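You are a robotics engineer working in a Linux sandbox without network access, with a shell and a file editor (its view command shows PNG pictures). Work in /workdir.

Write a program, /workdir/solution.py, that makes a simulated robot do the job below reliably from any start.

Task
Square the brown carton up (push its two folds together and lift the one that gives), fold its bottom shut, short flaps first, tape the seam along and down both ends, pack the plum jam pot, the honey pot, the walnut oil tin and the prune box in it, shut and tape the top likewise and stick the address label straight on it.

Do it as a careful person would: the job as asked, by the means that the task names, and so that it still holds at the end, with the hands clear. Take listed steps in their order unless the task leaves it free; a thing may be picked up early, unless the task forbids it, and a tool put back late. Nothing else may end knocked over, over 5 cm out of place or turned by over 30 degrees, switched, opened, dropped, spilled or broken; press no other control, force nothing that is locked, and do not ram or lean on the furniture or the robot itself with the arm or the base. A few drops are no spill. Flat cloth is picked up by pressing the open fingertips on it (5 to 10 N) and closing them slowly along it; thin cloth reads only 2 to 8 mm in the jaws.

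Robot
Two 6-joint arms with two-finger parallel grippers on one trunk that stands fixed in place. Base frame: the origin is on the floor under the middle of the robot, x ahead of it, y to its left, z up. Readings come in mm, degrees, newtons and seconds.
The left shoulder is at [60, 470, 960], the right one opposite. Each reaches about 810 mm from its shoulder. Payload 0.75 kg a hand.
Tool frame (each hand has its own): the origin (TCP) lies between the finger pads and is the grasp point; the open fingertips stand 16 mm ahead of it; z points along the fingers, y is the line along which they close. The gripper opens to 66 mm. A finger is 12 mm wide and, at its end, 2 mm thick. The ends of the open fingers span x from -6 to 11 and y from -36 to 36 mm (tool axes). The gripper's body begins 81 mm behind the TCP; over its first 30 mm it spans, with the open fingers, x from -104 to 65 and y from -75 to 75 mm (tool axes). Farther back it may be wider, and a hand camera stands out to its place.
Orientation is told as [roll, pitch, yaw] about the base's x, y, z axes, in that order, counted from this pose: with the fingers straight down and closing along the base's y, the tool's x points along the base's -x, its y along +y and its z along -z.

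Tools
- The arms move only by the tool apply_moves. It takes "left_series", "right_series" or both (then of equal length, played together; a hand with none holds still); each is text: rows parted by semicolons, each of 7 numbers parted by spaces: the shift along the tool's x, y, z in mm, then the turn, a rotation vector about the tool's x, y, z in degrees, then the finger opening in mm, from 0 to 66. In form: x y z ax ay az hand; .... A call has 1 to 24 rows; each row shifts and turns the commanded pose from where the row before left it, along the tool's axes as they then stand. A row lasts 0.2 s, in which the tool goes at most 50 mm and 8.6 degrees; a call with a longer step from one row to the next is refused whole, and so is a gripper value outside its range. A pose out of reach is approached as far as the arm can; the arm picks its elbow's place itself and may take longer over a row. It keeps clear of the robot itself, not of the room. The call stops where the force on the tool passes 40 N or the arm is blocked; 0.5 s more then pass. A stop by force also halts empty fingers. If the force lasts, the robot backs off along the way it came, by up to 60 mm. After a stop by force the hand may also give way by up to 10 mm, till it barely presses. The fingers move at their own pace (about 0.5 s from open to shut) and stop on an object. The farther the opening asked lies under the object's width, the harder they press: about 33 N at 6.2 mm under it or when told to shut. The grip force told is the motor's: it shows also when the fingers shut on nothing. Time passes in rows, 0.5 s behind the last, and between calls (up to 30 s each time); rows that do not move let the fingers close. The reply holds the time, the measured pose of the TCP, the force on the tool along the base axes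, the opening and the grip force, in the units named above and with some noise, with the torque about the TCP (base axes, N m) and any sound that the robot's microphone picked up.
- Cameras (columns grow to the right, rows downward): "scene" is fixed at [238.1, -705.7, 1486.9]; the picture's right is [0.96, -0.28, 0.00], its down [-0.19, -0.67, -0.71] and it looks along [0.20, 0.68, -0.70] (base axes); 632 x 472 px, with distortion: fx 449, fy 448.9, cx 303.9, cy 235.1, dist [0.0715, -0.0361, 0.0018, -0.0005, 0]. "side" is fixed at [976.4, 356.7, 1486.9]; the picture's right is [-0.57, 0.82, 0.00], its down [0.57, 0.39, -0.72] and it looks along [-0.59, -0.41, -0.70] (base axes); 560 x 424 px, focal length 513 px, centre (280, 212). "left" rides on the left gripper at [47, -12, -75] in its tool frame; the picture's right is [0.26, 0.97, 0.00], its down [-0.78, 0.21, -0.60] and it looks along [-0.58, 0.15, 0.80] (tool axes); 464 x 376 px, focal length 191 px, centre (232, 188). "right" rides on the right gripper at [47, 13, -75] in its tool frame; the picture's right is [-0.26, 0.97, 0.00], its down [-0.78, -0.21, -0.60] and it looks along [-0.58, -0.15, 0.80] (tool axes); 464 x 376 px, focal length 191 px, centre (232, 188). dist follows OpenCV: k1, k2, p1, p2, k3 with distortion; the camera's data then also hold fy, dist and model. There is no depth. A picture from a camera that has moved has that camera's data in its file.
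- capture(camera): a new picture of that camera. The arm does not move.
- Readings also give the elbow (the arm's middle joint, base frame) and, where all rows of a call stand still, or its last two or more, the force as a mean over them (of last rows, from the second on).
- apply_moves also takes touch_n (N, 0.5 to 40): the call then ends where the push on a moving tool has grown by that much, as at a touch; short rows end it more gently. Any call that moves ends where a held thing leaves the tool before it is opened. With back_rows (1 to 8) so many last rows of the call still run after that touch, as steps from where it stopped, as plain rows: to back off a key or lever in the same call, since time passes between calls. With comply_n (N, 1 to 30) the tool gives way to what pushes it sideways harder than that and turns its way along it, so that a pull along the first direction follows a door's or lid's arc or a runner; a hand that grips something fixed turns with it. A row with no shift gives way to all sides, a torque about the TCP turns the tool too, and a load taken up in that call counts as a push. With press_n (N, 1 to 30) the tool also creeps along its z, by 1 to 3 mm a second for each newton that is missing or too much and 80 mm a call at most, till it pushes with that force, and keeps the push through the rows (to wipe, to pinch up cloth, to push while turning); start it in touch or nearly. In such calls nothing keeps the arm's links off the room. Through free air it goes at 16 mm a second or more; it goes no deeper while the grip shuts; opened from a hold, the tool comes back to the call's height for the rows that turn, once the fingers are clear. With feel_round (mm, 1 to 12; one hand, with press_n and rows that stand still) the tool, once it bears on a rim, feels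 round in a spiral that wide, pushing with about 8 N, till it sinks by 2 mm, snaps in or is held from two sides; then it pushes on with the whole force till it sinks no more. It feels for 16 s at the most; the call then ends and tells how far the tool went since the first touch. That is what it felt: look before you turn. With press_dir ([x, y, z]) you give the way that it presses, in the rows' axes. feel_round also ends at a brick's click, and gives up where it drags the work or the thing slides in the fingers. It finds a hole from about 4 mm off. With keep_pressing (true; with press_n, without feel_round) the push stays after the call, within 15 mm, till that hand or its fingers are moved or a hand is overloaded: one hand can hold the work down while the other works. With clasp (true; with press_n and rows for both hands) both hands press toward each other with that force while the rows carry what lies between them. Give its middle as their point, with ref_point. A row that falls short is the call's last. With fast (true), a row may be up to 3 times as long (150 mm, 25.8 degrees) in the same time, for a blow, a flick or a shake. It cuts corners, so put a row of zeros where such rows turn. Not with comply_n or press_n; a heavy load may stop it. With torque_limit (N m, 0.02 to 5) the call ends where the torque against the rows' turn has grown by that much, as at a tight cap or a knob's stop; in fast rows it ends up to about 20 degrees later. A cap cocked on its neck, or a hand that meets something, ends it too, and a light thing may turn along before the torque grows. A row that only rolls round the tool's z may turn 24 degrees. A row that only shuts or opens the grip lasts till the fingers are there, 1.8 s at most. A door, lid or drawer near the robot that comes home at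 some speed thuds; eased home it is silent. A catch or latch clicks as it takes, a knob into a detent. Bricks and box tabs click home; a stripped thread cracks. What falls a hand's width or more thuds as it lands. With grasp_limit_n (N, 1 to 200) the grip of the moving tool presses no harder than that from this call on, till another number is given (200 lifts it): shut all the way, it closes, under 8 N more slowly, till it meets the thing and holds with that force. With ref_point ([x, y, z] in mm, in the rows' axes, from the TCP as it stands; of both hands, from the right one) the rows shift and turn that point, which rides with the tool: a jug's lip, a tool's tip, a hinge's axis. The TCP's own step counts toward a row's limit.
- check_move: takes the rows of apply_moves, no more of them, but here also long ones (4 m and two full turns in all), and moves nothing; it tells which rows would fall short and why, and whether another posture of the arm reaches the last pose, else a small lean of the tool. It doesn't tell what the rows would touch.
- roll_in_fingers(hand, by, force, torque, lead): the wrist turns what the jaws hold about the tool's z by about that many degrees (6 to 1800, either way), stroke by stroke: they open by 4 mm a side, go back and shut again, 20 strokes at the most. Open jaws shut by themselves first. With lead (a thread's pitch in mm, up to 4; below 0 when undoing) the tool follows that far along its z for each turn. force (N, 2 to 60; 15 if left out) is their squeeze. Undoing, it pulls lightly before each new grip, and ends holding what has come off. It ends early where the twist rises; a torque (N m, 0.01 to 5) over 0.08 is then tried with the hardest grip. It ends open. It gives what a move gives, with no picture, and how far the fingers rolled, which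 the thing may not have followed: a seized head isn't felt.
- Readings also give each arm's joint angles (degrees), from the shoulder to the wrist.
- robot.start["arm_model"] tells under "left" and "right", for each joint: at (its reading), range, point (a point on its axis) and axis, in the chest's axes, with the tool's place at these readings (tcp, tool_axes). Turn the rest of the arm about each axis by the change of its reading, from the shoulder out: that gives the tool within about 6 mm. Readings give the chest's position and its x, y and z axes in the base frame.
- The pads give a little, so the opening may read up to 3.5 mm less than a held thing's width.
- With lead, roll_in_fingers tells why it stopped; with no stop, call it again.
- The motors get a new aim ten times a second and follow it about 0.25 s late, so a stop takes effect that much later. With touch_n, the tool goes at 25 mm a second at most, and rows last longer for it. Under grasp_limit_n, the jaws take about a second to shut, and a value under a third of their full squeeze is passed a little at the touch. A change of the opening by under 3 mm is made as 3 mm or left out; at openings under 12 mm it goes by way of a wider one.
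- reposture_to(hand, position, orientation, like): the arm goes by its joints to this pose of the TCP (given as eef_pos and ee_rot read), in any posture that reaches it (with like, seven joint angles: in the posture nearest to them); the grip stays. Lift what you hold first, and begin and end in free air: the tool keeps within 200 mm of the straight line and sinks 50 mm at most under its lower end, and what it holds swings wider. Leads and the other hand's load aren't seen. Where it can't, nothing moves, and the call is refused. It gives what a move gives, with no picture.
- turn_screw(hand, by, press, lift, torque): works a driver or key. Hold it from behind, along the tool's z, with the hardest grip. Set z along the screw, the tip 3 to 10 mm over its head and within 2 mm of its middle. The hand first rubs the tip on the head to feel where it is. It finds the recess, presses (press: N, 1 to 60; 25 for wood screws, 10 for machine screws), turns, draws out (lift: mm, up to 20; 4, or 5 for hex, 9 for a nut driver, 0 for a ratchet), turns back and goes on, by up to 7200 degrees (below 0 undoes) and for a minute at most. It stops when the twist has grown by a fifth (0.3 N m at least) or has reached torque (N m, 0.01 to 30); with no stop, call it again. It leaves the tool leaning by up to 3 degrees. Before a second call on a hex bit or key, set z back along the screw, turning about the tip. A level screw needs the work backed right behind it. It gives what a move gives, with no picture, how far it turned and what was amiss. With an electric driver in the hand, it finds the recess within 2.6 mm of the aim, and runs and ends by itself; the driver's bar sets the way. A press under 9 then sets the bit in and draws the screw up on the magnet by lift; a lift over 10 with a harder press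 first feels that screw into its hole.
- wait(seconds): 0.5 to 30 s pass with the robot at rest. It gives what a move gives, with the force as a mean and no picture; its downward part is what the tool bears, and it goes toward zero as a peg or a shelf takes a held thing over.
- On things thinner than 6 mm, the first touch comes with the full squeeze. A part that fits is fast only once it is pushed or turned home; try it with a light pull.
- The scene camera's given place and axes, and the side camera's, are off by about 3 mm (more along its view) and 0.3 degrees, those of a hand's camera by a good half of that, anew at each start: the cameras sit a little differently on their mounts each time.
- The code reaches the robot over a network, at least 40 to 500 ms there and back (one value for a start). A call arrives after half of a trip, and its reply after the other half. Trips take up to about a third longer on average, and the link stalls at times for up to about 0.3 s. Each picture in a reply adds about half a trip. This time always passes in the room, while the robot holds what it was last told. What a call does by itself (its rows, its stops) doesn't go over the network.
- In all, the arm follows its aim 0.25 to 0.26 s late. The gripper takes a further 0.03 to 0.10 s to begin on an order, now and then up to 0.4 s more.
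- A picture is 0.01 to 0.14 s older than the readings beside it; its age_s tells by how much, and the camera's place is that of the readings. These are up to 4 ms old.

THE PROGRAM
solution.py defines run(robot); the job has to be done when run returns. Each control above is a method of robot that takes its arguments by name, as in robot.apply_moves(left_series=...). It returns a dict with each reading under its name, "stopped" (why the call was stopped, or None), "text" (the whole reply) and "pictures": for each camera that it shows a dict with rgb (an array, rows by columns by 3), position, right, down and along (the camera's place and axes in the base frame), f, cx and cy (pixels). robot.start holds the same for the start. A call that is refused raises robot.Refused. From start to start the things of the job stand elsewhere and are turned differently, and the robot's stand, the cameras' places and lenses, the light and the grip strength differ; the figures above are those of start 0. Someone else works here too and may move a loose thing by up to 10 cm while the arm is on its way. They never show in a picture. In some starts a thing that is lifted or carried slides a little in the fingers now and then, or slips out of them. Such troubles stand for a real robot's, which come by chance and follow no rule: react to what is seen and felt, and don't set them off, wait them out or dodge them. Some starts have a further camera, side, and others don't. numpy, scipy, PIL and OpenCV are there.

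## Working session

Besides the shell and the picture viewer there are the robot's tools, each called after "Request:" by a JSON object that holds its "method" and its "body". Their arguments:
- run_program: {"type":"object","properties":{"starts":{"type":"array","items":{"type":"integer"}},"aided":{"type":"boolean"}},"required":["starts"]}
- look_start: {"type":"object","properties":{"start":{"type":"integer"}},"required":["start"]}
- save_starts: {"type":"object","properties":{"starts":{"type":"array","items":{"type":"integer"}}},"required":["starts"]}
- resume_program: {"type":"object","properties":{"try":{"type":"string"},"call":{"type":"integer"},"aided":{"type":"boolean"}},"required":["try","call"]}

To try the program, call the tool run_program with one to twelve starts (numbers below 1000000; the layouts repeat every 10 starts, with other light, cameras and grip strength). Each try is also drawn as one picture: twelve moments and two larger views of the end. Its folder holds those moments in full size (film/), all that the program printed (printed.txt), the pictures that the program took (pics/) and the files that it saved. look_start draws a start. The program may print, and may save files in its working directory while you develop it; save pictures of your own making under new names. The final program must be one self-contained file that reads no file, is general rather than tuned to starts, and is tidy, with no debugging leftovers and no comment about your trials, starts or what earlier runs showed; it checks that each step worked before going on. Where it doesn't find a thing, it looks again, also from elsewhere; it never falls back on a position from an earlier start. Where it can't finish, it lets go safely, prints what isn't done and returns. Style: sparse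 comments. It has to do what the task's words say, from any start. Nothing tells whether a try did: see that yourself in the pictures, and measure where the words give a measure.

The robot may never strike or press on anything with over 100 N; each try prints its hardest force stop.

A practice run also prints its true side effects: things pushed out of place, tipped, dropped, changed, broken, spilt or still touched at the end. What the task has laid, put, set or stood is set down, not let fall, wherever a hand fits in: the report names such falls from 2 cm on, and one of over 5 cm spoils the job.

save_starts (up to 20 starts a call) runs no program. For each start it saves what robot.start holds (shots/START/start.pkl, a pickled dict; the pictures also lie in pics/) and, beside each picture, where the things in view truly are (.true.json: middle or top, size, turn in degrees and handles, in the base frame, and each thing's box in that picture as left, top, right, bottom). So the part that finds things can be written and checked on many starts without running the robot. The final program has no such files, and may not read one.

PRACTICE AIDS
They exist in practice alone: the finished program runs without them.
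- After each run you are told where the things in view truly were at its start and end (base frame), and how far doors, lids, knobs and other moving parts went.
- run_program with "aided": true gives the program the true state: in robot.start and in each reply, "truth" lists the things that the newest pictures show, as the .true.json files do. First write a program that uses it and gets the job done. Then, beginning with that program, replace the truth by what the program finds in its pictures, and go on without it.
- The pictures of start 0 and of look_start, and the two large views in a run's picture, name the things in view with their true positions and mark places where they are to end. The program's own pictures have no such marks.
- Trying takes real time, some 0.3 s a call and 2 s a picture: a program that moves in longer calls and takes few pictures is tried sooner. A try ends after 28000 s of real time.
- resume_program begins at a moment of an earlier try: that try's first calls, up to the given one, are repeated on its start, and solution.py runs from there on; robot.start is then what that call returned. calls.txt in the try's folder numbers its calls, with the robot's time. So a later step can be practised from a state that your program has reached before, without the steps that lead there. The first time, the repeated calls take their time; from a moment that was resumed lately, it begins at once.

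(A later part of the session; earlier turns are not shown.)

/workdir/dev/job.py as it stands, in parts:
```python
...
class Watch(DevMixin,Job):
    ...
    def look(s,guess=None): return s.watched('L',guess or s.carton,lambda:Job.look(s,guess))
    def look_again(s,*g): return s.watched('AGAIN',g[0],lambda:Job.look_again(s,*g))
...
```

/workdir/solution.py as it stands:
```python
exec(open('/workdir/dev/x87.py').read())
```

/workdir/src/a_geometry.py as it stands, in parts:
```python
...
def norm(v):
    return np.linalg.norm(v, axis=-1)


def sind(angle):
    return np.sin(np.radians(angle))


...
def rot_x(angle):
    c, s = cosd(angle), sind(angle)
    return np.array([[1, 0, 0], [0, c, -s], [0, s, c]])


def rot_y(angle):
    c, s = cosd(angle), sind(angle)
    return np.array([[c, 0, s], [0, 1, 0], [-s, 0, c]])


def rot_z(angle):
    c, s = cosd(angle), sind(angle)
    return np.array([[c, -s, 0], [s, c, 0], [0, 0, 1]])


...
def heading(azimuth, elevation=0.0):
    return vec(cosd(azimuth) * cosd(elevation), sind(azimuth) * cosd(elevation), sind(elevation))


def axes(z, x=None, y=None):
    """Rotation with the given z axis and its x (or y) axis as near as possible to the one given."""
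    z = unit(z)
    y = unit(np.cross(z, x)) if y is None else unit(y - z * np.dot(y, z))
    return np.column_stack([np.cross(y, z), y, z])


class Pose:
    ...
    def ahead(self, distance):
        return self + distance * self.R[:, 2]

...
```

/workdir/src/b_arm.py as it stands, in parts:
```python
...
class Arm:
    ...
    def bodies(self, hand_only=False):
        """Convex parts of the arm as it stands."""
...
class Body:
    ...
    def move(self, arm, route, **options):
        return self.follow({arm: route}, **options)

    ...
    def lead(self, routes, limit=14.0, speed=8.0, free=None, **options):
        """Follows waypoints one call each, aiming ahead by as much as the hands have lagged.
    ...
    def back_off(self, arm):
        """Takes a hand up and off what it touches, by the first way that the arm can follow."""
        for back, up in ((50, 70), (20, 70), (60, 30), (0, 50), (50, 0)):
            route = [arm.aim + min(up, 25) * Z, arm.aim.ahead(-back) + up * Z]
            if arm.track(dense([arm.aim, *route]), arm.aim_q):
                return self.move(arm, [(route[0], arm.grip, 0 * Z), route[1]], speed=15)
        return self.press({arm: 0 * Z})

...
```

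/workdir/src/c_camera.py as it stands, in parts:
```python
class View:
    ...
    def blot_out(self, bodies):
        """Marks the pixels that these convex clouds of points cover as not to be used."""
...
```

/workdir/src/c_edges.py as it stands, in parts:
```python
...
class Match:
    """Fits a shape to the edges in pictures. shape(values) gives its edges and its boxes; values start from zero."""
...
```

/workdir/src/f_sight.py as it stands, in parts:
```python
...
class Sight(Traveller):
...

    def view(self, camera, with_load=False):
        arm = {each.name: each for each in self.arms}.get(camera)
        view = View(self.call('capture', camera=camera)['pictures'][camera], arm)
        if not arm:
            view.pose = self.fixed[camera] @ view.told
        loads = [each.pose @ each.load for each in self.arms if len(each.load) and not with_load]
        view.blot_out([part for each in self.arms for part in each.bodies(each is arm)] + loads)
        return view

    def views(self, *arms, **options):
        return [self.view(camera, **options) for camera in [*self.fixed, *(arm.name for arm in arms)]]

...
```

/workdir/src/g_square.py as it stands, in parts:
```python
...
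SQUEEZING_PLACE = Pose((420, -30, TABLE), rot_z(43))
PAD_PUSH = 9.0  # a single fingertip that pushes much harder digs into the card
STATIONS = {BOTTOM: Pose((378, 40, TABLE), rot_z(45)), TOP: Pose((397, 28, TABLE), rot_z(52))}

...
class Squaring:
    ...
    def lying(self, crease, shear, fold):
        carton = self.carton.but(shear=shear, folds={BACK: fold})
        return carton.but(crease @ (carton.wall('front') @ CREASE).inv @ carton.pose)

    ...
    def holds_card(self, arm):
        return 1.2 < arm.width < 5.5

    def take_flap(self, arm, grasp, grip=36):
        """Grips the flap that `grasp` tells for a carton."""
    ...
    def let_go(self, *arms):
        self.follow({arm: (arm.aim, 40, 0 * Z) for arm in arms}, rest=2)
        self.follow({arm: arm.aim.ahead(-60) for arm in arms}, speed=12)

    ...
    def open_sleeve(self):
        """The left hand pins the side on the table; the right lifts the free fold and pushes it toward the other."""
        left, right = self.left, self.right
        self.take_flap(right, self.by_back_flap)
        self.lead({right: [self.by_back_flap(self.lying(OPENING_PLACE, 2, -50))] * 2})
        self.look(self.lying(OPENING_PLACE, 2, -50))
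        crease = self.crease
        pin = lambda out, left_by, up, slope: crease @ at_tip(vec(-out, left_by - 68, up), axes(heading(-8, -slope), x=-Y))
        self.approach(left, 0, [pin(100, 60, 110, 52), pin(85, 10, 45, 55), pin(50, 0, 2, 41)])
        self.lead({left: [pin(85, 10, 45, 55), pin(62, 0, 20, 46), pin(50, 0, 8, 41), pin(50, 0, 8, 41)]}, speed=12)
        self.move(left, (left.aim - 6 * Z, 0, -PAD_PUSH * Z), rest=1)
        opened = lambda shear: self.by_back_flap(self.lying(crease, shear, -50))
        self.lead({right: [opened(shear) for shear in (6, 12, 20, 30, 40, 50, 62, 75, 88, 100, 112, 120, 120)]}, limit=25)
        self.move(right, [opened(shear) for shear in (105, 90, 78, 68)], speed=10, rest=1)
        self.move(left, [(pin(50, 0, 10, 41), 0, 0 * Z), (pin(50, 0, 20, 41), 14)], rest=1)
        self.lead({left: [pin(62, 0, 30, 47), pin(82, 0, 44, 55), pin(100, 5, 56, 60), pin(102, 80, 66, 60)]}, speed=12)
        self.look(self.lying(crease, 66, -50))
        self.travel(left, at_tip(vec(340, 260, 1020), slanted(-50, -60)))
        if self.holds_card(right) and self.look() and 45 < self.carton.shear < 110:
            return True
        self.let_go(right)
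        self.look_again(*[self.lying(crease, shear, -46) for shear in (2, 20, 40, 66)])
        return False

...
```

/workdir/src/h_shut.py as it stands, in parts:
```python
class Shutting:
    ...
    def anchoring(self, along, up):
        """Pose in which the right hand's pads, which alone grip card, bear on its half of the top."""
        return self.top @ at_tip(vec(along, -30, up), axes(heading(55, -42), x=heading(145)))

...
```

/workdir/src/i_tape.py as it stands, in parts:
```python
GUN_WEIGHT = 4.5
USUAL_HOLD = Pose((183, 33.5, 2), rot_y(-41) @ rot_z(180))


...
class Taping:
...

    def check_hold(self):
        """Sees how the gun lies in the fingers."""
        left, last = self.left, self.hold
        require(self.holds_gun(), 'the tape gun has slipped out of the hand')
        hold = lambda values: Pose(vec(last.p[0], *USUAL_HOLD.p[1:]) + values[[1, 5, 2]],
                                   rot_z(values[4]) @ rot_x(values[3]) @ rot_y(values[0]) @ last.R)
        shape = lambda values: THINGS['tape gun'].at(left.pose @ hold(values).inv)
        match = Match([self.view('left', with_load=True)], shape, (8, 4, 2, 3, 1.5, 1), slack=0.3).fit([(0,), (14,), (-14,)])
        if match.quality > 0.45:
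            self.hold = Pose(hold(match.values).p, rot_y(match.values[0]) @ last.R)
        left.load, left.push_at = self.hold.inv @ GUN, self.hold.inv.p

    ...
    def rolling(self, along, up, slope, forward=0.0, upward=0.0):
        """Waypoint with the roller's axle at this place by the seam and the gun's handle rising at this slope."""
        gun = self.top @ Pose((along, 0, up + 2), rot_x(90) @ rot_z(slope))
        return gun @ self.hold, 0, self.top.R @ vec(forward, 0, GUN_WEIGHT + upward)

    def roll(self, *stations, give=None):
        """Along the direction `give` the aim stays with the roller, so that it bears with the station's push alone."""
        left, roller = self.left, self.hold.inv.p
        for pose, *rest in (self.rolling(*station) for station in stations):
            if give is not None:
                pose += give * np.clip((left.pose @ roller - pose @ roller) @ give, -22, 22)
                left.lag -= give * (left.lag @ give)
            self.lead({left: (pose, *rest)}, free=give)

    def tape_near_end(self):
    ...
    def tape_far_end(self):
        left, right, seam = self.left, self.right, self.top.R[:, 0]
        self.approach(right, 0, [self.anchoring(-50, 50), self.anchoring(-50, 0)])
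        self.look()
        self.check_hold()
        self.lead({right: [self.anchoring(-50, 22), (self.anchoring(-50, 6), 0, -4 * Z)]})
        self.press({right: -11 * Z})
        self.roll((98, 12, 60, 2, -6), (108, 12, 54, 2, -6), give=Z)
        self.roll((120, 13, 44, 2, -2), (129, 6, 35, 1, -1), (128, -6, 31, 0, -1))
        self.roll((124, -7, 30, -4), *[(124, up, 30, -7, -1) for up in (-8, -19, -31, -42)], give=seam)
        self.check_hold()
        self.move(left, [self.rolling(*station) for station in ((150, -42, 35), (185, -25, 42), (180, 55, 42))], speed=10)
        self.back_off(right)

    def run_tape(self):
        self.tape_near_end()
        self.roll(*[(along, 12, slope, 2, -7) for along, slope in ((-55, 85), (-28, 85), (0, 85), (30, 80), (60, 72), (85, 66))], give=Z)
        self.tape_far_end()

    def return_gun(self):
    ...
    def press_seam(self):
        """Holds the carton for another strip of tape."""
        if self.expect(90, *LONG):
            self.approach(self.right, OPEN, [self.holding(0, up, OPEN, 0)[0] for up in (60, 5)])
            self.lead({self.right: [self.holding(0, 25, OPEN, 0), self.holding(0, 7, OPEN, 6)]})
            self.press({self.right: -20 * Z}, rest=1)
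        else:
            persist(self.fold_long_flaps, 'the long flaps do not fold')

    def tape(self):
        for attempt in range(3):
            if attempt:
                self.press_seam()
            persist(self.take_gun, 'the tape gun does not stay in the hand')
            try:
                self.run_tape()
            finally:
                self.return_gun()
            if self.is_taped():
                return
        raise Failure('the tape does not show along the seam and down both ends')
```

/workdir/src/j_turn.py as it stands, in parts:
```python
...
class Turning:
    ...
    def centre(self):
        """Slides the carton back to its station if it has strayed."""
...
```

```bash
cd /workdir && cat > tmp/e1.py <<'E'
import sys; sys.path.insert(0,'dev'); from sub import sub
sub('src/f_sight.py',
("def view(self, camera, with_load=False):","def view(self, camera, whole=False):"),
("""        loads = [each.pose @ each.load for each in self.arms if len(each.load) and not with_load]
        view.blot_out([part for each in self.arms for part in each.bodies(each is arm)] + loads)
""","""        loads = [each.pose @ each.load for each in self.arms if len(each.load)]
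        view.blot_out([] if whole else [part for each in self.arms for part in each.bodies(each is arm)] + loads)
"""),
("""    def views(self, *arms, **options):
        return [self.view(camera, **options) for""","""    def views(self, *arms):
        return [self.view(camera) for"""))
sub('src/i_tape.py',
("GUN_WEIGHT = 4.5\n","GUN_WEIGHT = 4.5\nHANDLE_WIDTH = 21.8\n"),
("""    def check_hold(self):""",'''    def pried(self):
        """By how many degrees a push on the roller has levered the handle askew between the pads."""
        return 3.8 * max(0, self.left.width - HANDLE_WIDTH)

    def check_hold(self):'''),
("""        hold = lambda values: Pose(vec(last.p[0], *USUAL_HOLD.p[1:]) + values[[1, 5, 2]],
                                   rot_z(values[4]) @ rot_x(values[3]) @ rot_y(values[0]) @ last.R)
""","""        hold = lambda values: Pose(vec(last.p[0], *USUAL_HOLD.p[1:]) + values[3:],
                                   rot_z(values[1]) @ rot_x(values[2]) @ rot_y(values[0]) @ last.R)
"""),
("""        match = Match([self.view('left', with_load=True)], shape, (8, 4, 2, 3, 1.5, 1), slack=0.3).fit([(0,), (14,), (-14,)])
        if match.quality > 0.45:""","""        starts = itertools.product((0, 12, -12), {self.pried(), -self.pried()})
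        match = Match([self.view('left', whole=True)], shape, (8, 2, 2, 4, 1, 2), slack=0.3).fit(starts)
        if match.quality > 0.55:"""),
("""        for pose, *rest in (self.rolling(*station) for station in stations):
            if give is not None:
                pose += give * np.clip((left.pose @ roller - pose @ roller) @ give, -22, 22)
                left.lag -= give * (left.lag @ give)
            self.lead({left: (pose, *rest)}, free=give)
""","""        for pose, grip, push in (self.rolling(*station) for station in stations):
            if give is not None:
                levered = sind(self.pried()) * norm(np.cross(left.pose.R @ roller, give)) * np.sign(push @ give)
                pose += give * np.clip((left.pose @ roller - pose @ roller) @ give - levered, -16, 16)
                left.lag -= give * (left.lag @ give)
            self.lead({left: (pose, grip, push)}, free=give)
"""),
("""        self.roll((120, 13, 44, 2, -2), (129, 6, 35, 1, -1), (128, -6, 31, 0, -1))
        self.roll((124, -7, 30, -4), *[(124, up, 30, -7, -1) for up in (-8, -19, -31, -42)], give=seam)
""","""        self.roll((120, 13, 44, 2, -2), (134, 6, 35, 1, -1), (134, -9, 31, 0, -1), (126, -11, 30, -1, -1))
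        self.roll((124, -10, 30, -4), *[(124, up, 30, -7, -1) for up in (-8, -19, -31, -42)], give=seam)
"""),
("""        \"\"\"Holds the carton for another strip of tape.\"\"\"
""","""        \"\"\"Holds the carton for another strip of tape.\"\"\"
        self.centre()
"""),
("""            try:
                self.run_tape()
            finally:
                self.return_gun()
""","""            try:
                self.run_tape()
            except Failure:
                self.move(self.left, (self.left.aim.ahead(-30) + 50 * Z, 0, GUN_WEIGHT * Z), speed=10)
                self.back_off(self.right)
            self.return_gun()
"""))
sub('src/g_square.py',
("PAD_PUSH = 9.0  # a single fingertip that pushes much harder digs into the card\n",""),
("pin(85, 10, 45, 55), pin(50, 0, 2, 41)])","pin(85, 10, 45, 55), pin(50, 0, 2, 46)])"),
("pin(62, 0, 20, 46), pin(50, 0, 8, 41), pin(50, 0, 8, 41)]}, speed=12)","pin(62, 0, 20, 47), pin(50, 0, 8, 46), pin(50, 0, 8, 46)]}, speed=12)"),
("        self.move(left, (left.aim - 6 * Z, 0, -PAD_PUSH * Z), rest=1)\n","        self.move(left, (left.aim - 6 * Z, 0, -7 * Z), rest=1)  # a flatter or harder fingertip digs into the card\n"),
("[(pin(50, 0, 10, 41), 0, 0 * Z), (pin(50, 0, 20, 41), 14)]","[(pin(50, 0, 10, 46), 0, 0 * Z), pin(50, 0, 22, 46)]"),
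("pin(62, 0, 30, 47), pin(82, 0, 44, 55)","pin(62, 0, 33, 47), pin(82, 0, 44, 55)"))
sub('src/h_shut.py',("axes(heading(55, -42), x=heading(145))","axes(heading(55, -45), x=heading(145))"))
E
python tmp/e1.py; sed -n '/def open_sleeve/,/return False/p' src/g_square.py; cat dev/dry.py | head -80; cat tmp/dd.sh
```

```text
    def open_sleeve(self):
        """The left hand pins the side on the table; the right lifts the free fold and pushes it toward the other."""
        left, right = self.left, self.right
        self.take_flap(right, self.by_back_flap)
        self.lead({right: [self.by_back_flap(self.lying(OPENING_PLACE, 2, -50))] * 2})
        self.look(self.lying(OPENING_PLACE, 2, -50))
        crease = self.crease
        pin = lambda out, left_by, up, slope: crease @ at_tip(vec(-out, left_by - 68, up), axes(heading(-8, -slope), x=-Y))
        self.approach(left, 0, [pin(100, 60, 110, 52), pin(85, 10, 45, 55), pin(50, 0, 2, 46)])
        self.lead({left: [pin(85, 10, 45, 55), pin(62, 0, 20, 47), pin(50, 0, 8, 46), pin(50, 0, 8, 46)]}, speed=12)
        self.move(left, (left.aim - 6 * Z, 0, -7 * Z), rest=1)  # a flatter or harder fingertip digs into the card
        opened = lambda shear: self.by_back_flap(self.lying(crease, shear, -50))
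        self.lead({right: [opened(shear) for shear in (6, 12, 20, 30, 40, 50, 62, 75, 88, 100, 112, 120, 120)]}, limit=25)
        self.move(right, [opened(shear) for shear in (105, 90, 78, 68)], speed=10, rest=1)
        self.move(left, [(pin(50, 0, 10, 46), 0, 0 * Z), pin(50, 0, 22, 46)], rest=1)
        self.lead({left: [pin(62, 0, 33, 47), pin(82, 0, 44, 55), pin(100, 5, 56, 60), pin(102, 80, 66, 60)]}, speed=12)
        self.look(self.lying(crease, 66, -50))
        self.travel(left, at_tip(vec(340, 260, 1020), slanted(-50, -60)))
        if self.holds_card(right) and self.look() and 45 < self.carton.shear < 110:
            return True
        self.let_go(right)
        self.look_again(*[self.lying(crease, shear, -46) for shear in (2, 20, 40, 66)])
        return False
# kinematic dry run of solution.py: python dev/dry.py [start] [-v]; prints per job step: min q2, min margin, min |q4|, min arm gap, min furniture clearance
import sys,os,runpy
exec(open('/workdir/dev/load.py').read())
stats={}
LOW={'call','send','play','follow','move','lead','settle','press','set_grip','swing','reposture','travel','approach','reply','apply_moves','reposture_to','wait','<genexpr>','<listcomp>','carry','roll','come_to','bear','f','<lambda>'}
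class Fake:
    dry=True
    class Refused(Exception): pass
    def __init__(s,n):
        s.start=pickle.load(open(f'/workdir/shots/{n}/start.pkl','rb')); s.truth=json.load(open(f'/workdir/shots/{n}/pics/000_scene.true.json'))['things']; s.order=[]
    def reply(s,**k):
        b=sys._getframe(2).f_locals['self']; r=dict(stopped=None,text='',t=0,truth=s.truth)
        for a in b.arms:
            P=a.nominal(a.aim_q); r.update({a.name+'_eef_pos':P.p,a.name+'_ee_rot':Rotation.from_matrix(P.R@DOWN).as_euler('xyz',degrees=True),a.name+'_joint angles':np.insert(a.aim_q,2,0),a.name+'_contact_force':[0,0,0],a.name+'_grip_width':s.width(a)})
        (A,ra),(B,rb)=[a.shell(a.aim_q,a.grip) for a in b.arms]; d=(cdist(A,B)-ra[:,None]-rb).min()
        f=sys._getframe(1)
        while f.f_code.co_name in LOW: f=f.f_back
        key=f.f_code.co_name
        if not s.order or s.order[-1][0]!=key: s.order.append([key,np.full(9,999.),0])
        fur=[min((norm(np.maximum(np.abs(fr.inv@P)-h,0))-rr).min() for fr,h in FURNITURE[1:]) for P,rr in ((A,ra),(B,rb))]
        v=np.r_[[a.aim_q[2]+a.offsets[2] for a in b.arms],[a.margin(a.aim_q) for a in b.arms],[abs(a.aim_q[4]) for a in b.arms],d,fur]
        if os.environ.get('STEP')==key: print('   line',f.f_lineno,' '.join(f'{x:4.0f}' for x in v),b.left.aim@TIP,b.right.aim@TIP,file=sys.stderr)
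        s.order[-1][1]=np.minimum(s.order[-1][1],v); s.order[-1][2]+=1
        return r
    held={}
    def width(s,a):
        if a.grip>0: s.held[a.name]=None; return a.grip
        if not s.held.get(a.name):
            f=sys._getframe(1); w=3.0
            while f:
                if f.f_code.co_name=='take_gun' and a.name=='left': w=22
                if f.f_code.co_name=='pack' and a.name=='left': w=GOODS[f.f_locals['name']][1]
                if f.f_code.co_name in('hold_flat','come_behind','fold_first_flap','tape_far_end') or f.f_code.co_name=='open_sleeve' and a.name=='left': w=0.1
                f=f.f_back
            s.held[a.name]=w
        return s.held[a.name]
    def apply_moves(s,**k):
        for key,v in k.items():
            if key.endswith('series'):
                for row in v.split(';'):
                    x=np.array(row.split(),float); assert norm(x[:3])<=50 and norm(x[3:6])<=8.6,(key,x)
        return s.reply()
    def wait(s,**k): return s.reply()
    def reposture_to(s,**k):
        b=sys._getframe(1).f_locals['self']; a=[a for a in b.arms if a.name==k['hand']][0]; a.aim_q=np.delete(k['like'],2); return s.reply()
    def capture(s,camera): return dict(pictures={camera:s.start['pictures'].get(camera,s.start['pictures']['scene'])},truth=s.truth)
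os.makedirs('/workdir/tmp/dry',exist_ok=True); os.chdir('/workdir/tmp/dry')
import io,contextlib
F=Fake(int(sys.argv[1]) if len(sys.argv)>1 else 3)
try:
    with contextlib.redirect_stdout(io.StringIO() if '-v' not in sys.argv else sys.stdout) as o:
        runpy.run_path(os.environ.get('SOL','/workdir/solution.py'))['run'](F)
finally:
    print('step               calls  q2 L,R  margin   |q4|   gap  furniture')
    for k,v,n in F.order:
        bad=min(v[:2])<48 or min(v[2:4])<7 or min(v[4:6])<8 or v[6]<22 or min(v[7:])<5
        if bad or '-a' in sys.argv: print(f'{k:18s} {n:3d} ',' '.join(f'{x:4.0f}' for x in v),'<<' if bad else '')
print('dry ok',sum(o[2] for o in F.order),'calls')
d(){ echo "== $*"; env SOL=/workdir/tmp/pert.py "${@:2}" python dev/dry.py $1 2>&1 | grep -v "^step\|^return_gun\|^drop_grip\|^open_sleeve\|^    \|^Traceback\|dev/\|runpy\|^tape_near_end.* 1[4-9]  *[0-9]*  *[0-9]* <<" | sed 's/  File "\/workdir\/src\/\(.*\)", line /\1:/' | tail -${T:-14} | cut -c1-170; }
```

```bash
cd /workdir && cat > tmp/e2.py <<'E'
import sys; sys.path.insert(0,'dev'); from sub import sub
sub('src/g_square.py',
("""        if self.holds_card(right) and self.look() and 45 < self.carton.shear < 110:
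            return True
        self.let_go(right)
        self.look_again(*[self.lying(crease, shear, -46) for shear in (2, 20, 40, 66)])
        return False
""","""        if not (self.holds_card(right) and self.look() and self.carton.shear > 45):
            self.let_go(right)
            self.look_again(*[self.lying(crease, shear, -46) for shear in (2, 20, 40, 66)])
            if self.carton.shear <= 45:
                return False
            self.take_flap(right, self.by_back_flap)
        return True
"""))
E
python tmp/e2.py; printf "exec(open('/workdir/dev/load.py').read())\ndef run(robot): main(robot)\n" > solution.py; cp solution.py tmp/stub.py; for l in 3 0; do python dev/dry.py $l; done; python dev/dry.py 3 -a | grep -E "open_sleeve|fold_second|tape_far|hold_seam|tape_near"
```

```text
step               calls  q2 L,R  margin   |q4|   gap  furniture
open_sleeve         33    73   78   15   37   12   17   12   24   75 <<
tape_near_end       19    59   70   44   30   44   36   16   55   77 <<
return_gun           7    45   85    5   54   66   62  250    0   77 <<
drop_grip            2    47   85    5   54   66   62  345    0   77 <<
close_in             3    59   88    6   52   76   74  333   77   77 <<
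tape_near_end       20    56   66   33   20   44   41   16   47   77 <<
return_gun           6    45   83    5   44   66   64  219    0   77 <<
drop_grip            2    47   83    5   44   66   64  283    0   77 <<
back_off             1    56  138   40   40   86    8  177   77   77 <<
dry ok 561 calls
step               calls  q2 L,R  margin   |q4|   gap  furniture
open_sleeve         33    73   78   15   37   12   17   12   24   75 <<
take_gun             5    48   70    6   30   52   36  100   77   77 <<
tape_near_end       19    61   70   45   30   42   36   16   55   77 <<
return_gun           6    47   85    6   54   60   62  301    0   77 <<
drop_grip            2    49   85    6   54   60   62  376    0   77 <<
take_gun             5    48   66    6   20   52   41   99   77   77 <<
tape_near_end       20    58   66   33   20   42   41   16   47   77 <<
return_gun           6    47   83    6   44   60   64  240    0   77 <<
drop_grip            2    49   83    6   44   60   64  311    0   77 <<
close_in             3    52  174   13    4   95   42  559   77   28 <<
take_label           7    52  166   13    4   95   19  538   77    4 <<
back_off             1    56  138   40   40   86    8  177   77   77 <<
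dry ok 560 calls
open_sleeve         33    73   78   15   37   12   17   12   24   75 <<
fold_second_flap     1    74   82   20   39   85   51   60   77   77 
fold_second_flap    11   111   82   52   39   37   51   50   77   77 
hold_seam            8   112   69   53   30   37   36   25   77   77 
tape_near_end       19    59   70   44   30   44   36   16   55   77 <<
tape_far_end        17    60   77   37   40   49   47   67   77   77 
fold_second_flap     1    80   77   32   28   73   54   60   77   77 
fold_second_flap    11   103   77   38   28   42   54   51   37   77 
hold_seam            8   103   64   38   20   42   41   28   43   77 
tape_near_end       20    56   66   33   20   44   41   16   47   77 <<
tape_far_end        17    82   73   35   29   33   52   67   77   77 
```

```bash
cd /workdir && sed -i 's/pin(50, 0, 2, 46)/pin(50, 0, 2, 45)/; s/pin(50, 0, 8, 46)/pin(50, 0, 8, 45)/g; s/pin(50, 0, 10, 46)/pin(50, 0, 10, 45)/; s/pin(50, 0, 22, 46)/pin(50, 0, 22, 45)/' src/g_square.py && STEP=open_sleeve python dev/dry.py 3 2>&1 | awk '$9<25' | head -20; for l in 1 2 4 5 6 7 8 9; do python dev/dry.py $l 2>&1 | tail -1; done
```

```text
   line 121   73   83   15   41   44   41   21   26   77 [370. -43. 744.] [391.7  19.2 918.3]
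   line 121   73   78   15   37   44   42   15   26   77 [370. -43. 744.] [391.7  38.  909.1]
   line 121   73   78   15   37   44   42   15   26   77 [370. -43. 744.] [391.7  38.  909.1]
step               calls  q2 L,R  margin   |q4|   gap  furniture
open_sleeve         33    73   78   15   37   12   17   15   24   75 <<
tape_near_end       19    59   70   44   30   44   36   16   55   77 <<
tape_near_end       20    56   66   33   20   44   41   16   47   77 <<
dry ok 561 calls
dry ok 561 calls
dry ok 562 calls
dry ok 561 calls
dry ok 565 calls
dry ok 567 calls
dry ok 565 calls
dry ok 569 calls
dry ok 565 calls
```

Request:
{"method": "run_program", "body": {"starts": [60,61,62,63,64,65,66,67,68,69,70,72], "aided": true}}

```text
start 60: the program ran to its end; ended at 1419 s after 943 calls; force stops 1, the hardest at 40 N; side effects: none; picture: runs/088_start60/film.png
truly, at the start (base frame, mm): brown carton middle [469.0, 26.0, 742.0], turned -91.0 degrees; plum jam pot middle [469.0, 216.0, 771.0], turned -115.0 degrees; brown carton inside top [424.0, 26.0, 818.0], turned -91.0 degrees; honey pot middle [355.0, 342.0, 771.0], turned 12.0 degrees; walnut oil tin middle [372.0, 255.0, 770.0], turned -86.0 degrees; prune box middle [448.0, 350.0, 760.0], turned 174.0 degrees; address label middle [397.0, -390.0, 815.0], turned -80.0 degrees; brown carton back bottom flap middle [378.0, -123.0, 751.0], turned to 0.0 degrees (shut 90.0, open 0.0); brown carton right bottom flap middle [382.0, -159.0, 744.0], turned to -0.0 degrees (shut 90.0, open 0.0); brown carton back wall middle [467.0, -124.0, 751.0], turned to 178.0 degrees (shut 90.0, open 0.0); brown carton front bottom flap middle [380.0, 27.0, 742.0], turned to 0.0 degrees (shut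 90.0, open 0.0); brown carton left bottom flap middle [384.0, 62.0, 748.0], turned to 0.0 degrees (shut 90.0, open 0.0); brown carton right wall middle [467.0, -160.0, 744.0], turned to 2.0 degrees (shut 90.0, open 0.0); brown carton left wall middle [469.0, 61.0, 748.0], turned to 2.0 degrees (shut 90.0, open 0.0); brown carton back top flap middle [556.0, -125.0, 751.0], turned to 0.0 degrees (shut 90.0, open 0.0); brown carton right top flap middle [552.0, -160.0, 744.0], turned to -0.0 degrees (shut 90.0, open 0.0)
truly, at the end (base frame, mm): brown carton middle [453.0, -16.0, 792.0], turned -132.0 degrees; address label middle [414.0, 14.0, 845.0], turned -42.0 degrees; brown carton right top flap middle [343.0, -21.0, 839.0], turned to 90.0 degrees (shut 90.0, open 0.0); brown carton right wall middle [319.0, -51.0, 792.0], turned to 87.5 degrees (shut 90.0, open 0.0); brown carton back top flap middle [362.0, 56.0, 843.0], turned to 90.0 degrees (shut 90.0, open 0.0); brown carton front top flap middle [424.0, 10.0, 843.0], turned to 90.3 degrees (shut 90.0, open 0.0); brown carton left top flap middle [443.0, 87.0, 839.0], turned to 90.0 degrees (shut 90.0, open 0.0); brown carton back wall middle [334.0, 81.0, 792.0], turned to 92.5 degrees (shut 90.0, open 0.0); brown carton left wall middle [467.0, 117.0, 792.0], turned to 87.5 degrees (shut 90.0, open 0.0); label feeder middle [422.0, -386.0, 777.0], turned -80.0 degrees
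truly, parts that move: brown carton back bottom flap turns from 90 (shut) to 0 (open) degrees: 0 at the start, -94.1 to 90.3 on the way, 90 at the end; brown carton right bottom flap turns from 90 (shut) to 0 (open) degrees: -0 at the start, -20.3 to 115.4 on the way, 89.7 at the end; brown carton back wall turns from 90 (shut) to 0 (open) degrees: 178 at the start, 45 to 178 on the way, 92.5 at the end; brown carton front bottom flap turns from 90 (shut) to 0 (open) degrees: 0 at the start, -70.9 to 90.3 on the way, 90 at the end; brown carton left bottom flap turns from 90 (shut) to 0 (open) degrees: 0 at the start, 0 to 111.7 on the way, 89.7 at the end; brown carton right wall turns from 90 (shut) to 0 (open) degrees: 2 at the start, 2 to 135 on the way, 87.5 at the end; brown carton left wall turns from 90 (shut) to 0 (open) degrees: 2 at the start, 2 to 135 on the way, 87.5 at the end; brown carton back top flap turns from 90 (shut) to 0 (open) degrees: 0 at the start, -75.4 to 90.3 on the way, 90 at the end
all done

start 61: the program ran to its end; ended at 678 s after 526 calls; force stops 0; side effects: pk jam was dropped, not set down; plum jam pot was let fall 16 cm into its place; picture: runs/088_start61/film.png
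truly, at the start (base frame, mm): brown carton middle [473.0, 35.0, 742.0], turned -90.0 degrees; plum jam pot middle [363.0, 393.0, 771.0], turned -31.0 degrees; brown carton inside top [428.0, 35.0, 818.0], turned -90.0 degrees; honey pot middle [386.0, 303.0, 771.0], turned -84.0 degrees; walnut oil tin middle [534.0, 261.0, 770.0], turned -46.0 degrees; prune box middle [548.0, 369.0, 760.0], turned -64.0 degrees; address label middle [410.0, -340.0, 815.0], turned -90.0 degrees; brown carton back bottom flap middle [384.0, -115.0, 751.0], turned to 0.0 degrees (shut 90.0, open 0.0); brown carton front bottom flap middle [384.0, 35.0, 742.0], turned to 0.0 degrees (shut 90.0, open 0.0); brown carton left bottom flap middle [388.0, 70.0, 748.0], turned to 0.0 degrees (shut 90.0, open 0.0); brown carton right bottom flap middle [388.0, -150.0, 744.0], turned to -0.0 degrees (shut 90.0, open 0.0); brown carton back wall middle [473.0, -115.0, 751.0], turned to 178.0 degrees (shut 90.0, open 0.0); brown carton left wall middle [473.0, 70.0, 748.0], turned to 2.0 degrees (shut 90.0, open 0.0); brown carton right wall middle [473.0, -150.0, 744.0], turned to 2.0 degrees (shut 90.0, open 0.0); brown carton left top flap middle [558.0, 70.0, 748.0], turned to 0.0 degrees (shut 90.0, open 0.0); red tape gun middle [677.0, 211.0, 769.0], turned -90.0 degrees
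truly, at the end (base frame, mm): brown carton middle [450.0, -12.0, 792.0], turned -129.0 degrees; brown carton inside top [391.0, 36.0, 748.0], turned -129.0 degrees; honey pot middle [386.0, 303.0, 771.0], turned -84.0 degrees; walnut oil tin middle [534.0, 261.0, 770.0], turned -46.0 degrees; prune box middle [548.0, 369.0, 760.0], turned -64.0 degrees; address label middle [410.0, -340.0, 815.0], turned -90.0 degrees; brown carton front top flap middle [469.0, -27.0, 872.0], turned to -39.6 degrees (shut 90.0, open 0.0); brown carton back top flap middle [309.0, 94.0, 873.0], turned to -37.5 degrees (shut 90.0, open 0.0); brown carton left top flap middle [472.0, 139.0, 870.0], turned to -36.2 degrees (shut 90.0, open 0.0); brown carton right top flap middle [305.0, -72.0, 870.0], turned to -36.3 degrees (shut 90.0, open 0.0); brown carton back wall middle [327.0, 79.0, 792.0], turned to 92.5 degrees (shut 90.0, open 0.0); brown carton left wall middle [458.0, 121.0, 792.0], turned to 87.5 degrees (shut 90.0, open 0.0); brown carton right wall middle [319.0, -54.0, 792.0], turned to 87.5 degrees (shut 90.0, open 0.0); brown carton front bottom flap middle [421.0, 12.0, 742.0], turned to 90.1 degrees (shut 90.0, open 0.0); brown carton left bottom flap middle [436.0, 90.0, 745.0], turned to 89.8 degrees (shut 90.0, open 0.0); brown carton back bottom flap middle [356.0, 55.0, 742.0], turned to 90.0 degrees (shut 90.0, open 0.0)
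truly, parts that move: brown carton back bottom flap turns from 90 (shut) to 0 (open) degrees: 0 at the start, -93.3 to 90.3 on the way, 90 at the end; brown carton front bottom flap turns from 90 (shut) to 0 (open) degrees: 0 at the start, -73.6 to 90.3 on the way, 90.1 at the end; brown carton left bottom flap turns from 90 (shut) to 0 (open) degrees: 0 at the start, 0 to 110.3 on the way, 89.8 at the end; brown carton right bottom flap turns from 90 (shut) to 0 (open) degrees: -0 at the start, -19.1 to 112 on the way, 89.8 at the end; brown carton back wall turns from 90 (shut) to 0 (open) degrees: 178 at the start, 45 to 178 on the way, 92.5 at the end; brown carton left wall turns from 90 (shut) to 0 (open) degrees: 2 at the start, 2 to 135 on the way, 87.5 at the end; brown carton right wall turns from 90 (shut) to 0 (open) degrees: 2 at the start, 2 to 135 on the way, 87.5 at the end; brown carton left top flap turns from 90 (shut) to 0 (open) degrees: 0 at the start, -75 to 0 on the way, -36.2 at the end
FAILED pack the goods at 518: KeyError('plum jam pot')

start 62: the program ran to its end; ended at 1330 s after 875 calls; force stops 0; side effects: none; picture: runs/088_start62/film.png
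truly, at the start (base frame, mm): brown carton middle [473.0, 35.0, 742.0], turned -90.0 degrees; plum jam pot middle [564.0, 254.0, 771.0], turned 180.0 degrees; brown carton inside top [428.0, 35.0, 818.0], turned -90.0 degrees; honey pot middle [377.0, 349.0, 771.0], turned -55.0 degrees; walnut oil tin middle [460.0, 241.0, 770.0], turned -15.0 degrees; prune box middle [555.0, 368.0, 760.0], turned 44.0 degrees; address label middle [410.0, -340.0, 815.0], turned -90.0 degrees; brown carton back bottom flap middle [384.0, -115.0, 751.0], turned to 0.0 degrees (shut 90.0, open 0.0); brown carton front bottom flap middle [384.0, 35.0, 742.0], turned to 0.0 degrees (shut 90.0, open 0.0); brown carton left bottom flap middle [388.0, 70.0, 748.0], turned to 0.0 degrees (shut 90.0, open 0.0); brown carton right bottom flap middle [388.0, -150.0, 744.0], turned to -0.0 degrees (shut 90.0, open 0.0); brown carton back wall middle [473.0, -115.0, 751.0], turned to 178.0 degrees (shut 90.0, open 0.0); brown carton left wall middle [473.0, 70.0, 748.0], turned to 2.0 degrees (shut 90.0, open 0.0); brown carton right wall middle [473.0, -150.0, 744.0], turned to 2.0 degrees (shut 90.0, open 0.0); brown carton back top flap middle [562.0, -115.0, 751.0], turned to 0.0 degrees (shut 90.0, open 0.0); brown carton front top flap middle [562.0, 35.0, 742.0], turned to 0.0 degrees (shut 90.0, open 0.0)
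truly, at the end (base frame, mm): brown carton middle [455.0, -18.0, 792.0], turned -128.0 degrees; address label middle [417.0, 7.0, 845.0], turned -38.0 degrees; brown carton right top flap middle [346.0, -31.0, 839.0], turned to 90.0 degrees (shut 90.0, open 0.0); brown carton back top flap middle [360.0, 48.0, 843.0], turned to 90.0 degrees (shut 90.0, open 0.0); brown carton front top flap middle [425.0, 6.0, 843.0], turned to 90.3 degrees (shut 90.0, open 0.0); brown carton left top flap middle [438.0, 84.0, 839.0], turned to 90.0 degrees (shut 90.0, open 0.0); brown carton right wall middle [324.0, -62.0, 792.0], turned to 87.4 degrees (shut 90.0, open 0.0); brown carton back wall middle [329.0, 71.0, 792.0], turned to 92.6 degrees (shut 90.0, open 0.0); brown carton left wall middle [460.0, 115.0, 792.0], turned to 87.4 degrees (shut 90.0, open 0.0); label feeder middle [436.0, -340.0, 777.0], turned -90.0 degrees; red tape gun middle [663.0, 210.0, 769.0], turned -87.0 degrees
truly, parts that move: brown carton back bottom flap turns from 90 (shut) to 0 (open) degrees: 0 at the start, -94.2 to 90.3 on the way, 90 at the end; brown carton front bottom flap turns from 90 (shut) to 0 (open) degrees: 0 at the start, -70.8 to 90.3 on the way, 90 at the end; brown carton left bottom flap turns from 90 (shut) to 0 (open) degrees: 0 at the start, 0 to 113.7 on the way, 89.7 at the end; brown carton right bottom flap turns from 90 (shut) to 0 (open) degrees: -0 at the start, -20.4 to 111.4 on the way, 89.7 at the end; brown carton back wall turns from 90 (shut) to 0 (open) degrees: 178 at the start, 45 to 178 on the way, 92.6 at the end; brown carton left wall turns from 90 (shut) to 0 (open) degrees: 2 at the start, 2 to 135 on the way, 87.4 at the end; brown carton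 right wall turns from 90 (shut) to 0 (open) degrees: 2 at the start, 2 to 135 on the way, 87.4 at the end; brown carton back top flap turns from 90 (shut) to 0 (open) degrees: 0 at the start, -75 to 90.3 on the way, 90 at the end
all done

start 63: the program ran to its end; ended at 811 s after 561 calls; force stops 0; side effects: pk honey was dropped, not set down; honey pot was let fall 8 cm into its place; picture: runs/088_start63/film.png
truly, at the start (base frame, mm): brown carton middle [473.0, 35.0, 742.0], turned -90.0 degrees; plum jam pot middle [407.0, 255.0, 771.0], turned -152.0 degrees; brown carton inside top [428.0, 35.0, 818.0], turned -90.0 degrees; honey pot middle [384.0, 364.0, 771.0], turned 133.0 degrees; walnut oil tin middle [505.0, 248.0, 770.0], turned 145.0 degrees; prune box middle [498.0, 345.0, 760.0], turned 54.0 degrees; address label middle [410.0, -340.0, 815.0], turned -90.0 degrees; brown carton back bottom flap middle [384.0, -115.0, 751.0], turned to 0.0 degrees (shut 90.0, open 0.0); brown carton back wall middle [473.0, -115.0, 751.0], turned to 178.0 degrees (shut 90.0, open 0.0); brown carton front bottom flap middle [384.0, 35.0, 742.0], turned to 0.0 degrees (shut 90.0, open 0.0); brown carton left bottom flap middle [388.0, 70.0, 748.0], turned to 0.0 degrees (shut 90.0, open 0.0); brown carton left wall middle [473.0, 70.0, 748.0], turned to 2.0 degrees (shut 90.0, open 0.0); brown carton back top flap middle [562.0, -115.0, 751.0], turned to 0.0 degrees (shut 90.0, open 0.0); label feeder middle [436.0, -340.0, 777.0], turned -90.0 degrees; brown carton front top flap middle [562.0, 35.0, 742.0], turned to 0.0 degrees (shut 90.0, open 0.0); brown carton left top flap middle [558.0, 70.0, 748.0], turned to 0.0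 degrees (shut 90.0, open 0.0)
truly, at the end (base frame, mm): brown carton middle [450.0, -18.0, 792.0], turned -129.0 degrees; plum jam pot middle [425.0, 5.0, 774.0], turned -130.0 degrees; brown carton inside top [391.0, 30.0, 748.0], turned -129.0 degrees; honey pot middle [332.0, 377.0, 771.0], turned 131.0 degrees; walnut oil tin middle [508.0, 256.0, 770.0], turned 149.0 degrees; prune box middle [498.0, 345.0, 760.0], turned 54.0 degrees; address label middle [410.0, -340.0, 815.0], turned -90.0 degrees; brown carton back top flap middle [309.0, 88.0, 874.0], turned to -36.9 degrees (shut 90.0, open 0.0); brown carton left top flap middle [473.0, 134.0, 869.0], turned to -37.3 degrees (shut 90.0, open 0.0); brown carton front top flap middle [468.0, -33.0, 874.0], turned to -36.8 degrees (shut 90.0, open 0.0); brown carton right top flap middle [305.0, -78.0, 870.0], turned to -36.9 degrees (shut 90.0, open 0.0); brown carton back wall middle [327.0, 74.0, 792.0], turned to 92.1 degrees (shut 90.0, open 0.0); brown carton left wall middle [459.0, 115.0, 792.0], turned to 87.9 degrees (shut 90.0, open 0.0); brown carton right wall middle [319.0, -60.0, 792.0], turned to 87.9 degrees (shut 90.0, open 0.0); brown carton back bottom flap middle [357.0, 50.0, 742.0], turned to 90.0 degrees (shut 90.0, open 0.0); brown carton left bottom flap middle [436.0, 84.0, 745.0], turned to 89.7 degrees (shut 90.0, open 0.0)
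truly, parts that move: brown carton back bottom flap turns from 90 (shut) to 0 (open) degrees: 0 at the start, -93.1 to 90.3 on the way, 90 at the end; brown carton back wall turns from 90 (shut) to 0 (open) degrees: 178 at the start, 45 to 178 on the way, 92.1 at the end; brown carton front bottom flap turns from 90 (shut) to 0 (open) degrees: 0 at the start, -71.6 to 90.3 on the way, 90 at the end; brown carton left bottom flap turns from 90 (shut) to 0 (open) degrees: 0 at the start, 0 to 112.4 on the way, 89.7 at the end; brown carton left wall turns from 90 (shut) to 0 (open) degrees: 2 at the start, 2 to 135 on the way, 87.9 at the end; brown carton back top flap turns from 90 (shut) to 0 (open) degrees: 0 at the start, -75.7 to 3.1 on the way, -36.9 at the end; brown carton front top flap turns from 90 (shut) to 0 (open) degrees: 0 at the start, -75.1 to 4 on the way, -36.8 at the end; brown carton left top flap turns from 90 (shut) to 0 (open) degrees: 0 at the start, -76.2 to 0 on the way, -37.3 at the end
FAILED pack the goods at 553: KeyError('honey pot')

start 64: the program ran to its end; ended at 598 s after 452 calls; force stops 2, the hardest at 43 N; side effects: pk carton is still touched; picture: runs/088_start64/film.png
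truly, at the start (base frame, mm): brown carton middle [473.0, 35.0, 742.0], turned -90.0 degrees; plum jam pot middle [413.0, 262.0, 771.0], turned 138.0 degrees; brown carton inside top [428.0, 35.0, 818.0], turned -90.0 degrees; honey pot middle [371.0, 371.0, 771.0], turned 111.0 degrees; walnut oil tin middle [539.0, 235.0, 770.0], turned -114.0 degrees; prune box middle [555.0, 368.0, 760.0], turned -115.0 degrees; address label middle [410.0, -340.0, 815.0], turned -90.0 degrees; brown carton front bottom flap middle [384.0, 35.0, 742.0], turned to 0.0 degrees (shut 90.0, open 0.0); brown carton back bottom flap middle [384.0, -115.0, 751.0], turned to 0.0 degrees (shut 90.0, open 0.0); brown carton left bottom flap middle [388.0, 70.0, 748.0], turned to 0.0 degrees (shut 90.0, open 0.0); brown carton right bottom flap middle [388.0, -150.0, 744.0], turned to -0.0 degrees (shut 90.0, open 0.0); brown carton back wall middle [473.0, -115.0, 751.0], turned to 178.0 degrees (shut 90.0, open 0.0); brown carton left wall middle [473.0, 70.0, 748.0], turned to 2.0 degrees (shut 90.0, open 0.0); brown carton right wall middle [473.0, -150.0, 744.0], turned to 2.0 degrees (shut 90.0, open 0.0); brown carton front top flap middle [562.0, 35.0, 742.0], turned to 0.0 degrees (shut 90.0, open 0.0); brown carton back top flap middle [562.0, -115.0, 751.0], turned to 0.0 degrees (shut 90.0, open 0.0)
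truly, at the end (base frame, mm): brown carton middle [195.0, 153.0, 833.0], turned -81.0 degrees; plum jam pot middle [413.0, 262.0, 771.0], turned 138.0 degrees; brown carton inside top [253.0, 166.0, 899.0], turned -81.0 degrees; honey pot middle [371.0, 371.0, 771.0], turned 111.0 degrees; walnut oil tin middle [539.0, 235.0, 770.0], turned -114.0 degrees; prune box middle [554.0, 373.0, 760.0], turned -112.0 degrees; address label middle [410.0, -340.0, 815.0], turned -90.0 degrees; brown carton right wall middle [285.0, 55.0, 863.0], turned to 89.6 degrees (shut 90.0, open 0.0); brown carton right bottom flap middle [262.0, 92.0, 911.0], turned to 80.6 degrees (shut 90.0, open 0.0); brown carton back bottom flap middle [302.0, 176.0, 960.0], turned to 15.6 degrees (shut 90.0, open 0.0); brown carton right top flap middle [312.0, 55.0, 782.0], turned to -0.0 degrees (shut 90.0, open 0.0); brown carton front bottom flap middle [171.0, 154.0, 918.0], turned to 6.6 degrees (shut 90.0, open 0.0); brown carton back wall middle [339.0, 178.0, 881.0], turned to 90.4 degrees (shut 90.0, open 0.0); brown carton left bottom flap middle [238.0, 239.0, 904.0], turned to 78.7 degrees (shut 90.0, open 0.0); brown carton front top flap middle [224.0, 153.0, 748.0], turned to 0.4 degrees (shut 90.0, open 0.0); label feeder middle [436.0, -340.0, 777.0], turned -90.0 degrees
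truly, parts that move: brown carton front bottom flap turns from 90 (shut) to 0 (open) degrees: 0 at the start, -72.6 to 37.9 on the way, 6.6 at the end; brown carton back bottom flap turns from 90 (shut) to 0 (open) degrees: 0 at the start, -91 to 71.5 on the way, 15.6 at the end; brown carton left bottom flap turns from 90 (shut) to 0 (open) degrees: 0 at the start, 0 to 109.3 on the way, 78.7 at the end; brown carton right bottom flap turns from 90 (shut) to 0 (open) degrees: -0 at the start, -18.1 to 113.8 on the way, 80.6 at the end; brown carton back wall turns from 90 (shut) to 0 (open) degrees: 178 at the start, 45 to 178 on the way, 90.4 at the end; brown carton left wall turns from 90 (shut) to 0 (open) degrees: 2 at the start, 2 to 135 on the way, 89.6 at the end; brown carton right wall turns from 90 (shut) to 0 (open) degrees: 2 at the start, 2 to 135 on the way, 89.6 at the end; brown carton front top flap turns from 90 (shut) to 0 (open) degrees: 0 at the start, -2.6 to 7.2 on the way, 0.4 at the end
FAILED tape the bottom at 444: Failure('the carton is not to be seen')

start 65: the program ran to its end; ended at 819 s after 591 calls; force stops 0; side effects: pk oil was dropped, not set down; walnut oil tin was let fall 15 cm into its place; picture: runs/088_start65/film.png
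truly, at the start (base frame, mm): brown carton middle [432.0, 32.0, 742.0], turned -95.0 degrees; plum jam pot middle [418.0, 238.0, 771.0], turned 26.0 degrees; brown carton inside top [387.0, 36.0, 818.0], turned -95.0 degrees; honey pot middle [361.0, 328.0, 771.0], turned -90.0 degrees; walnut oil tin middle [554.0, 285.0, 770.0], turned -103.0 degrees; prune box middle [463.0, 385.0, 760.0], turned 128.0 degrees; address label middle [432.0, -349.0, 815.0], turned -84.0 degrees; brown carton back bottom flap middle [330.0, -109.0, 751.0], turned to 0.0 degrees (shut 90.0, open 0.0); brown carton back wall middle [418.0, -117.0, 751.0], turned to 178.0 degrees (shut 90.0, open 0.0); brown carton right bottom flap middle [330.0, -145.0, 744.0], turned to -0.0 degrees (shut 90.0, open 0.0); brown carton right wall middle [415.0, -152.0, 744.0], turned to 2.0 degrees (shut 90.0, open 0.0); brown carton front bottom flap middle [343.0, 40.0, 742.0], turned to 0.0 degrees (shut 90.0, open 0.0); brown carton left bottom flap middle [350.0, 75.0, 748.0], turned to 0.0 degrees (shut 90.0, open 0.0); brown carton back top flap middle [507.0, -125.0, 751.0], turned to 0.0 degrees (shut 90.0, open 0.0); brown carton left wall middle [435.0, 67.0, 748.0], turned to 2.0 degrees (shut 90.0, open 0.0); brown carton right top flap middle [500.0, -160.0, 744.0], turned to -0.0 degrees (shut 90.0, open 0.0)
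truly, at the end (base frame, mm): brown carton middle [458.0, -22.0, 792.0], turned -130.0 degrees; plum jam pot middle [431.0, 1.0, 774.0], turned 65.0 degrees; brown carton inside top [399.0, 27.0, 748.0], turned -130.0 degrees; honey pot middle [365.0, 58.0, 774.0], turned -110.0 degrees; walnut oil tin middle [525.0, 256.0, 760.0], turned -2.0 degrees; prune box middle [463.0, 385.0, 760.0], turned 128.0 degrees; address label middle [432.0, -349.0, 815.0], turned -84.0 degrees; brown carton left top flap middle [482.0, 129.0, 869.0], turned to -37.5 degrees (shut 90.0, open 0.0); brown carton back top flap middle [318.0, 86.0, 874.0], turned to -36.5 degrees (shut 90.0, open 0.0); brown carton front top flap middle [476.0, -37.0, 873.0], turned to -37.7 degrees (shut 90.0, open 0.0); brown carton left wall middle [468.0, 111.0, 792.0], turned to 87.4 degrees (shut 90.0, open 0.0); brown carton right top flap middle [311.0, -79.0, 870.0], turned to -36.8 degrees (shut 90.0, open 0.0); brown carton back wall middle [336.0, 71.0, 792.0], turned to 92.6 degrees (shut 90.0, open 0.0); brown carton left bottom flap middle [445.0, 80.0, 745.0], turned to 89.7 degrees (shut 90.0, open 0.0); brown carton right wall middle [325.0, -61.0, 792.0], turned to 87.4 degrees (shut 90.0, open 0.0); brown carton front bottom flap middle [428.0, 2.0, 742.0], turned to 90.0 degrees (shut 90.0, open 0.0)
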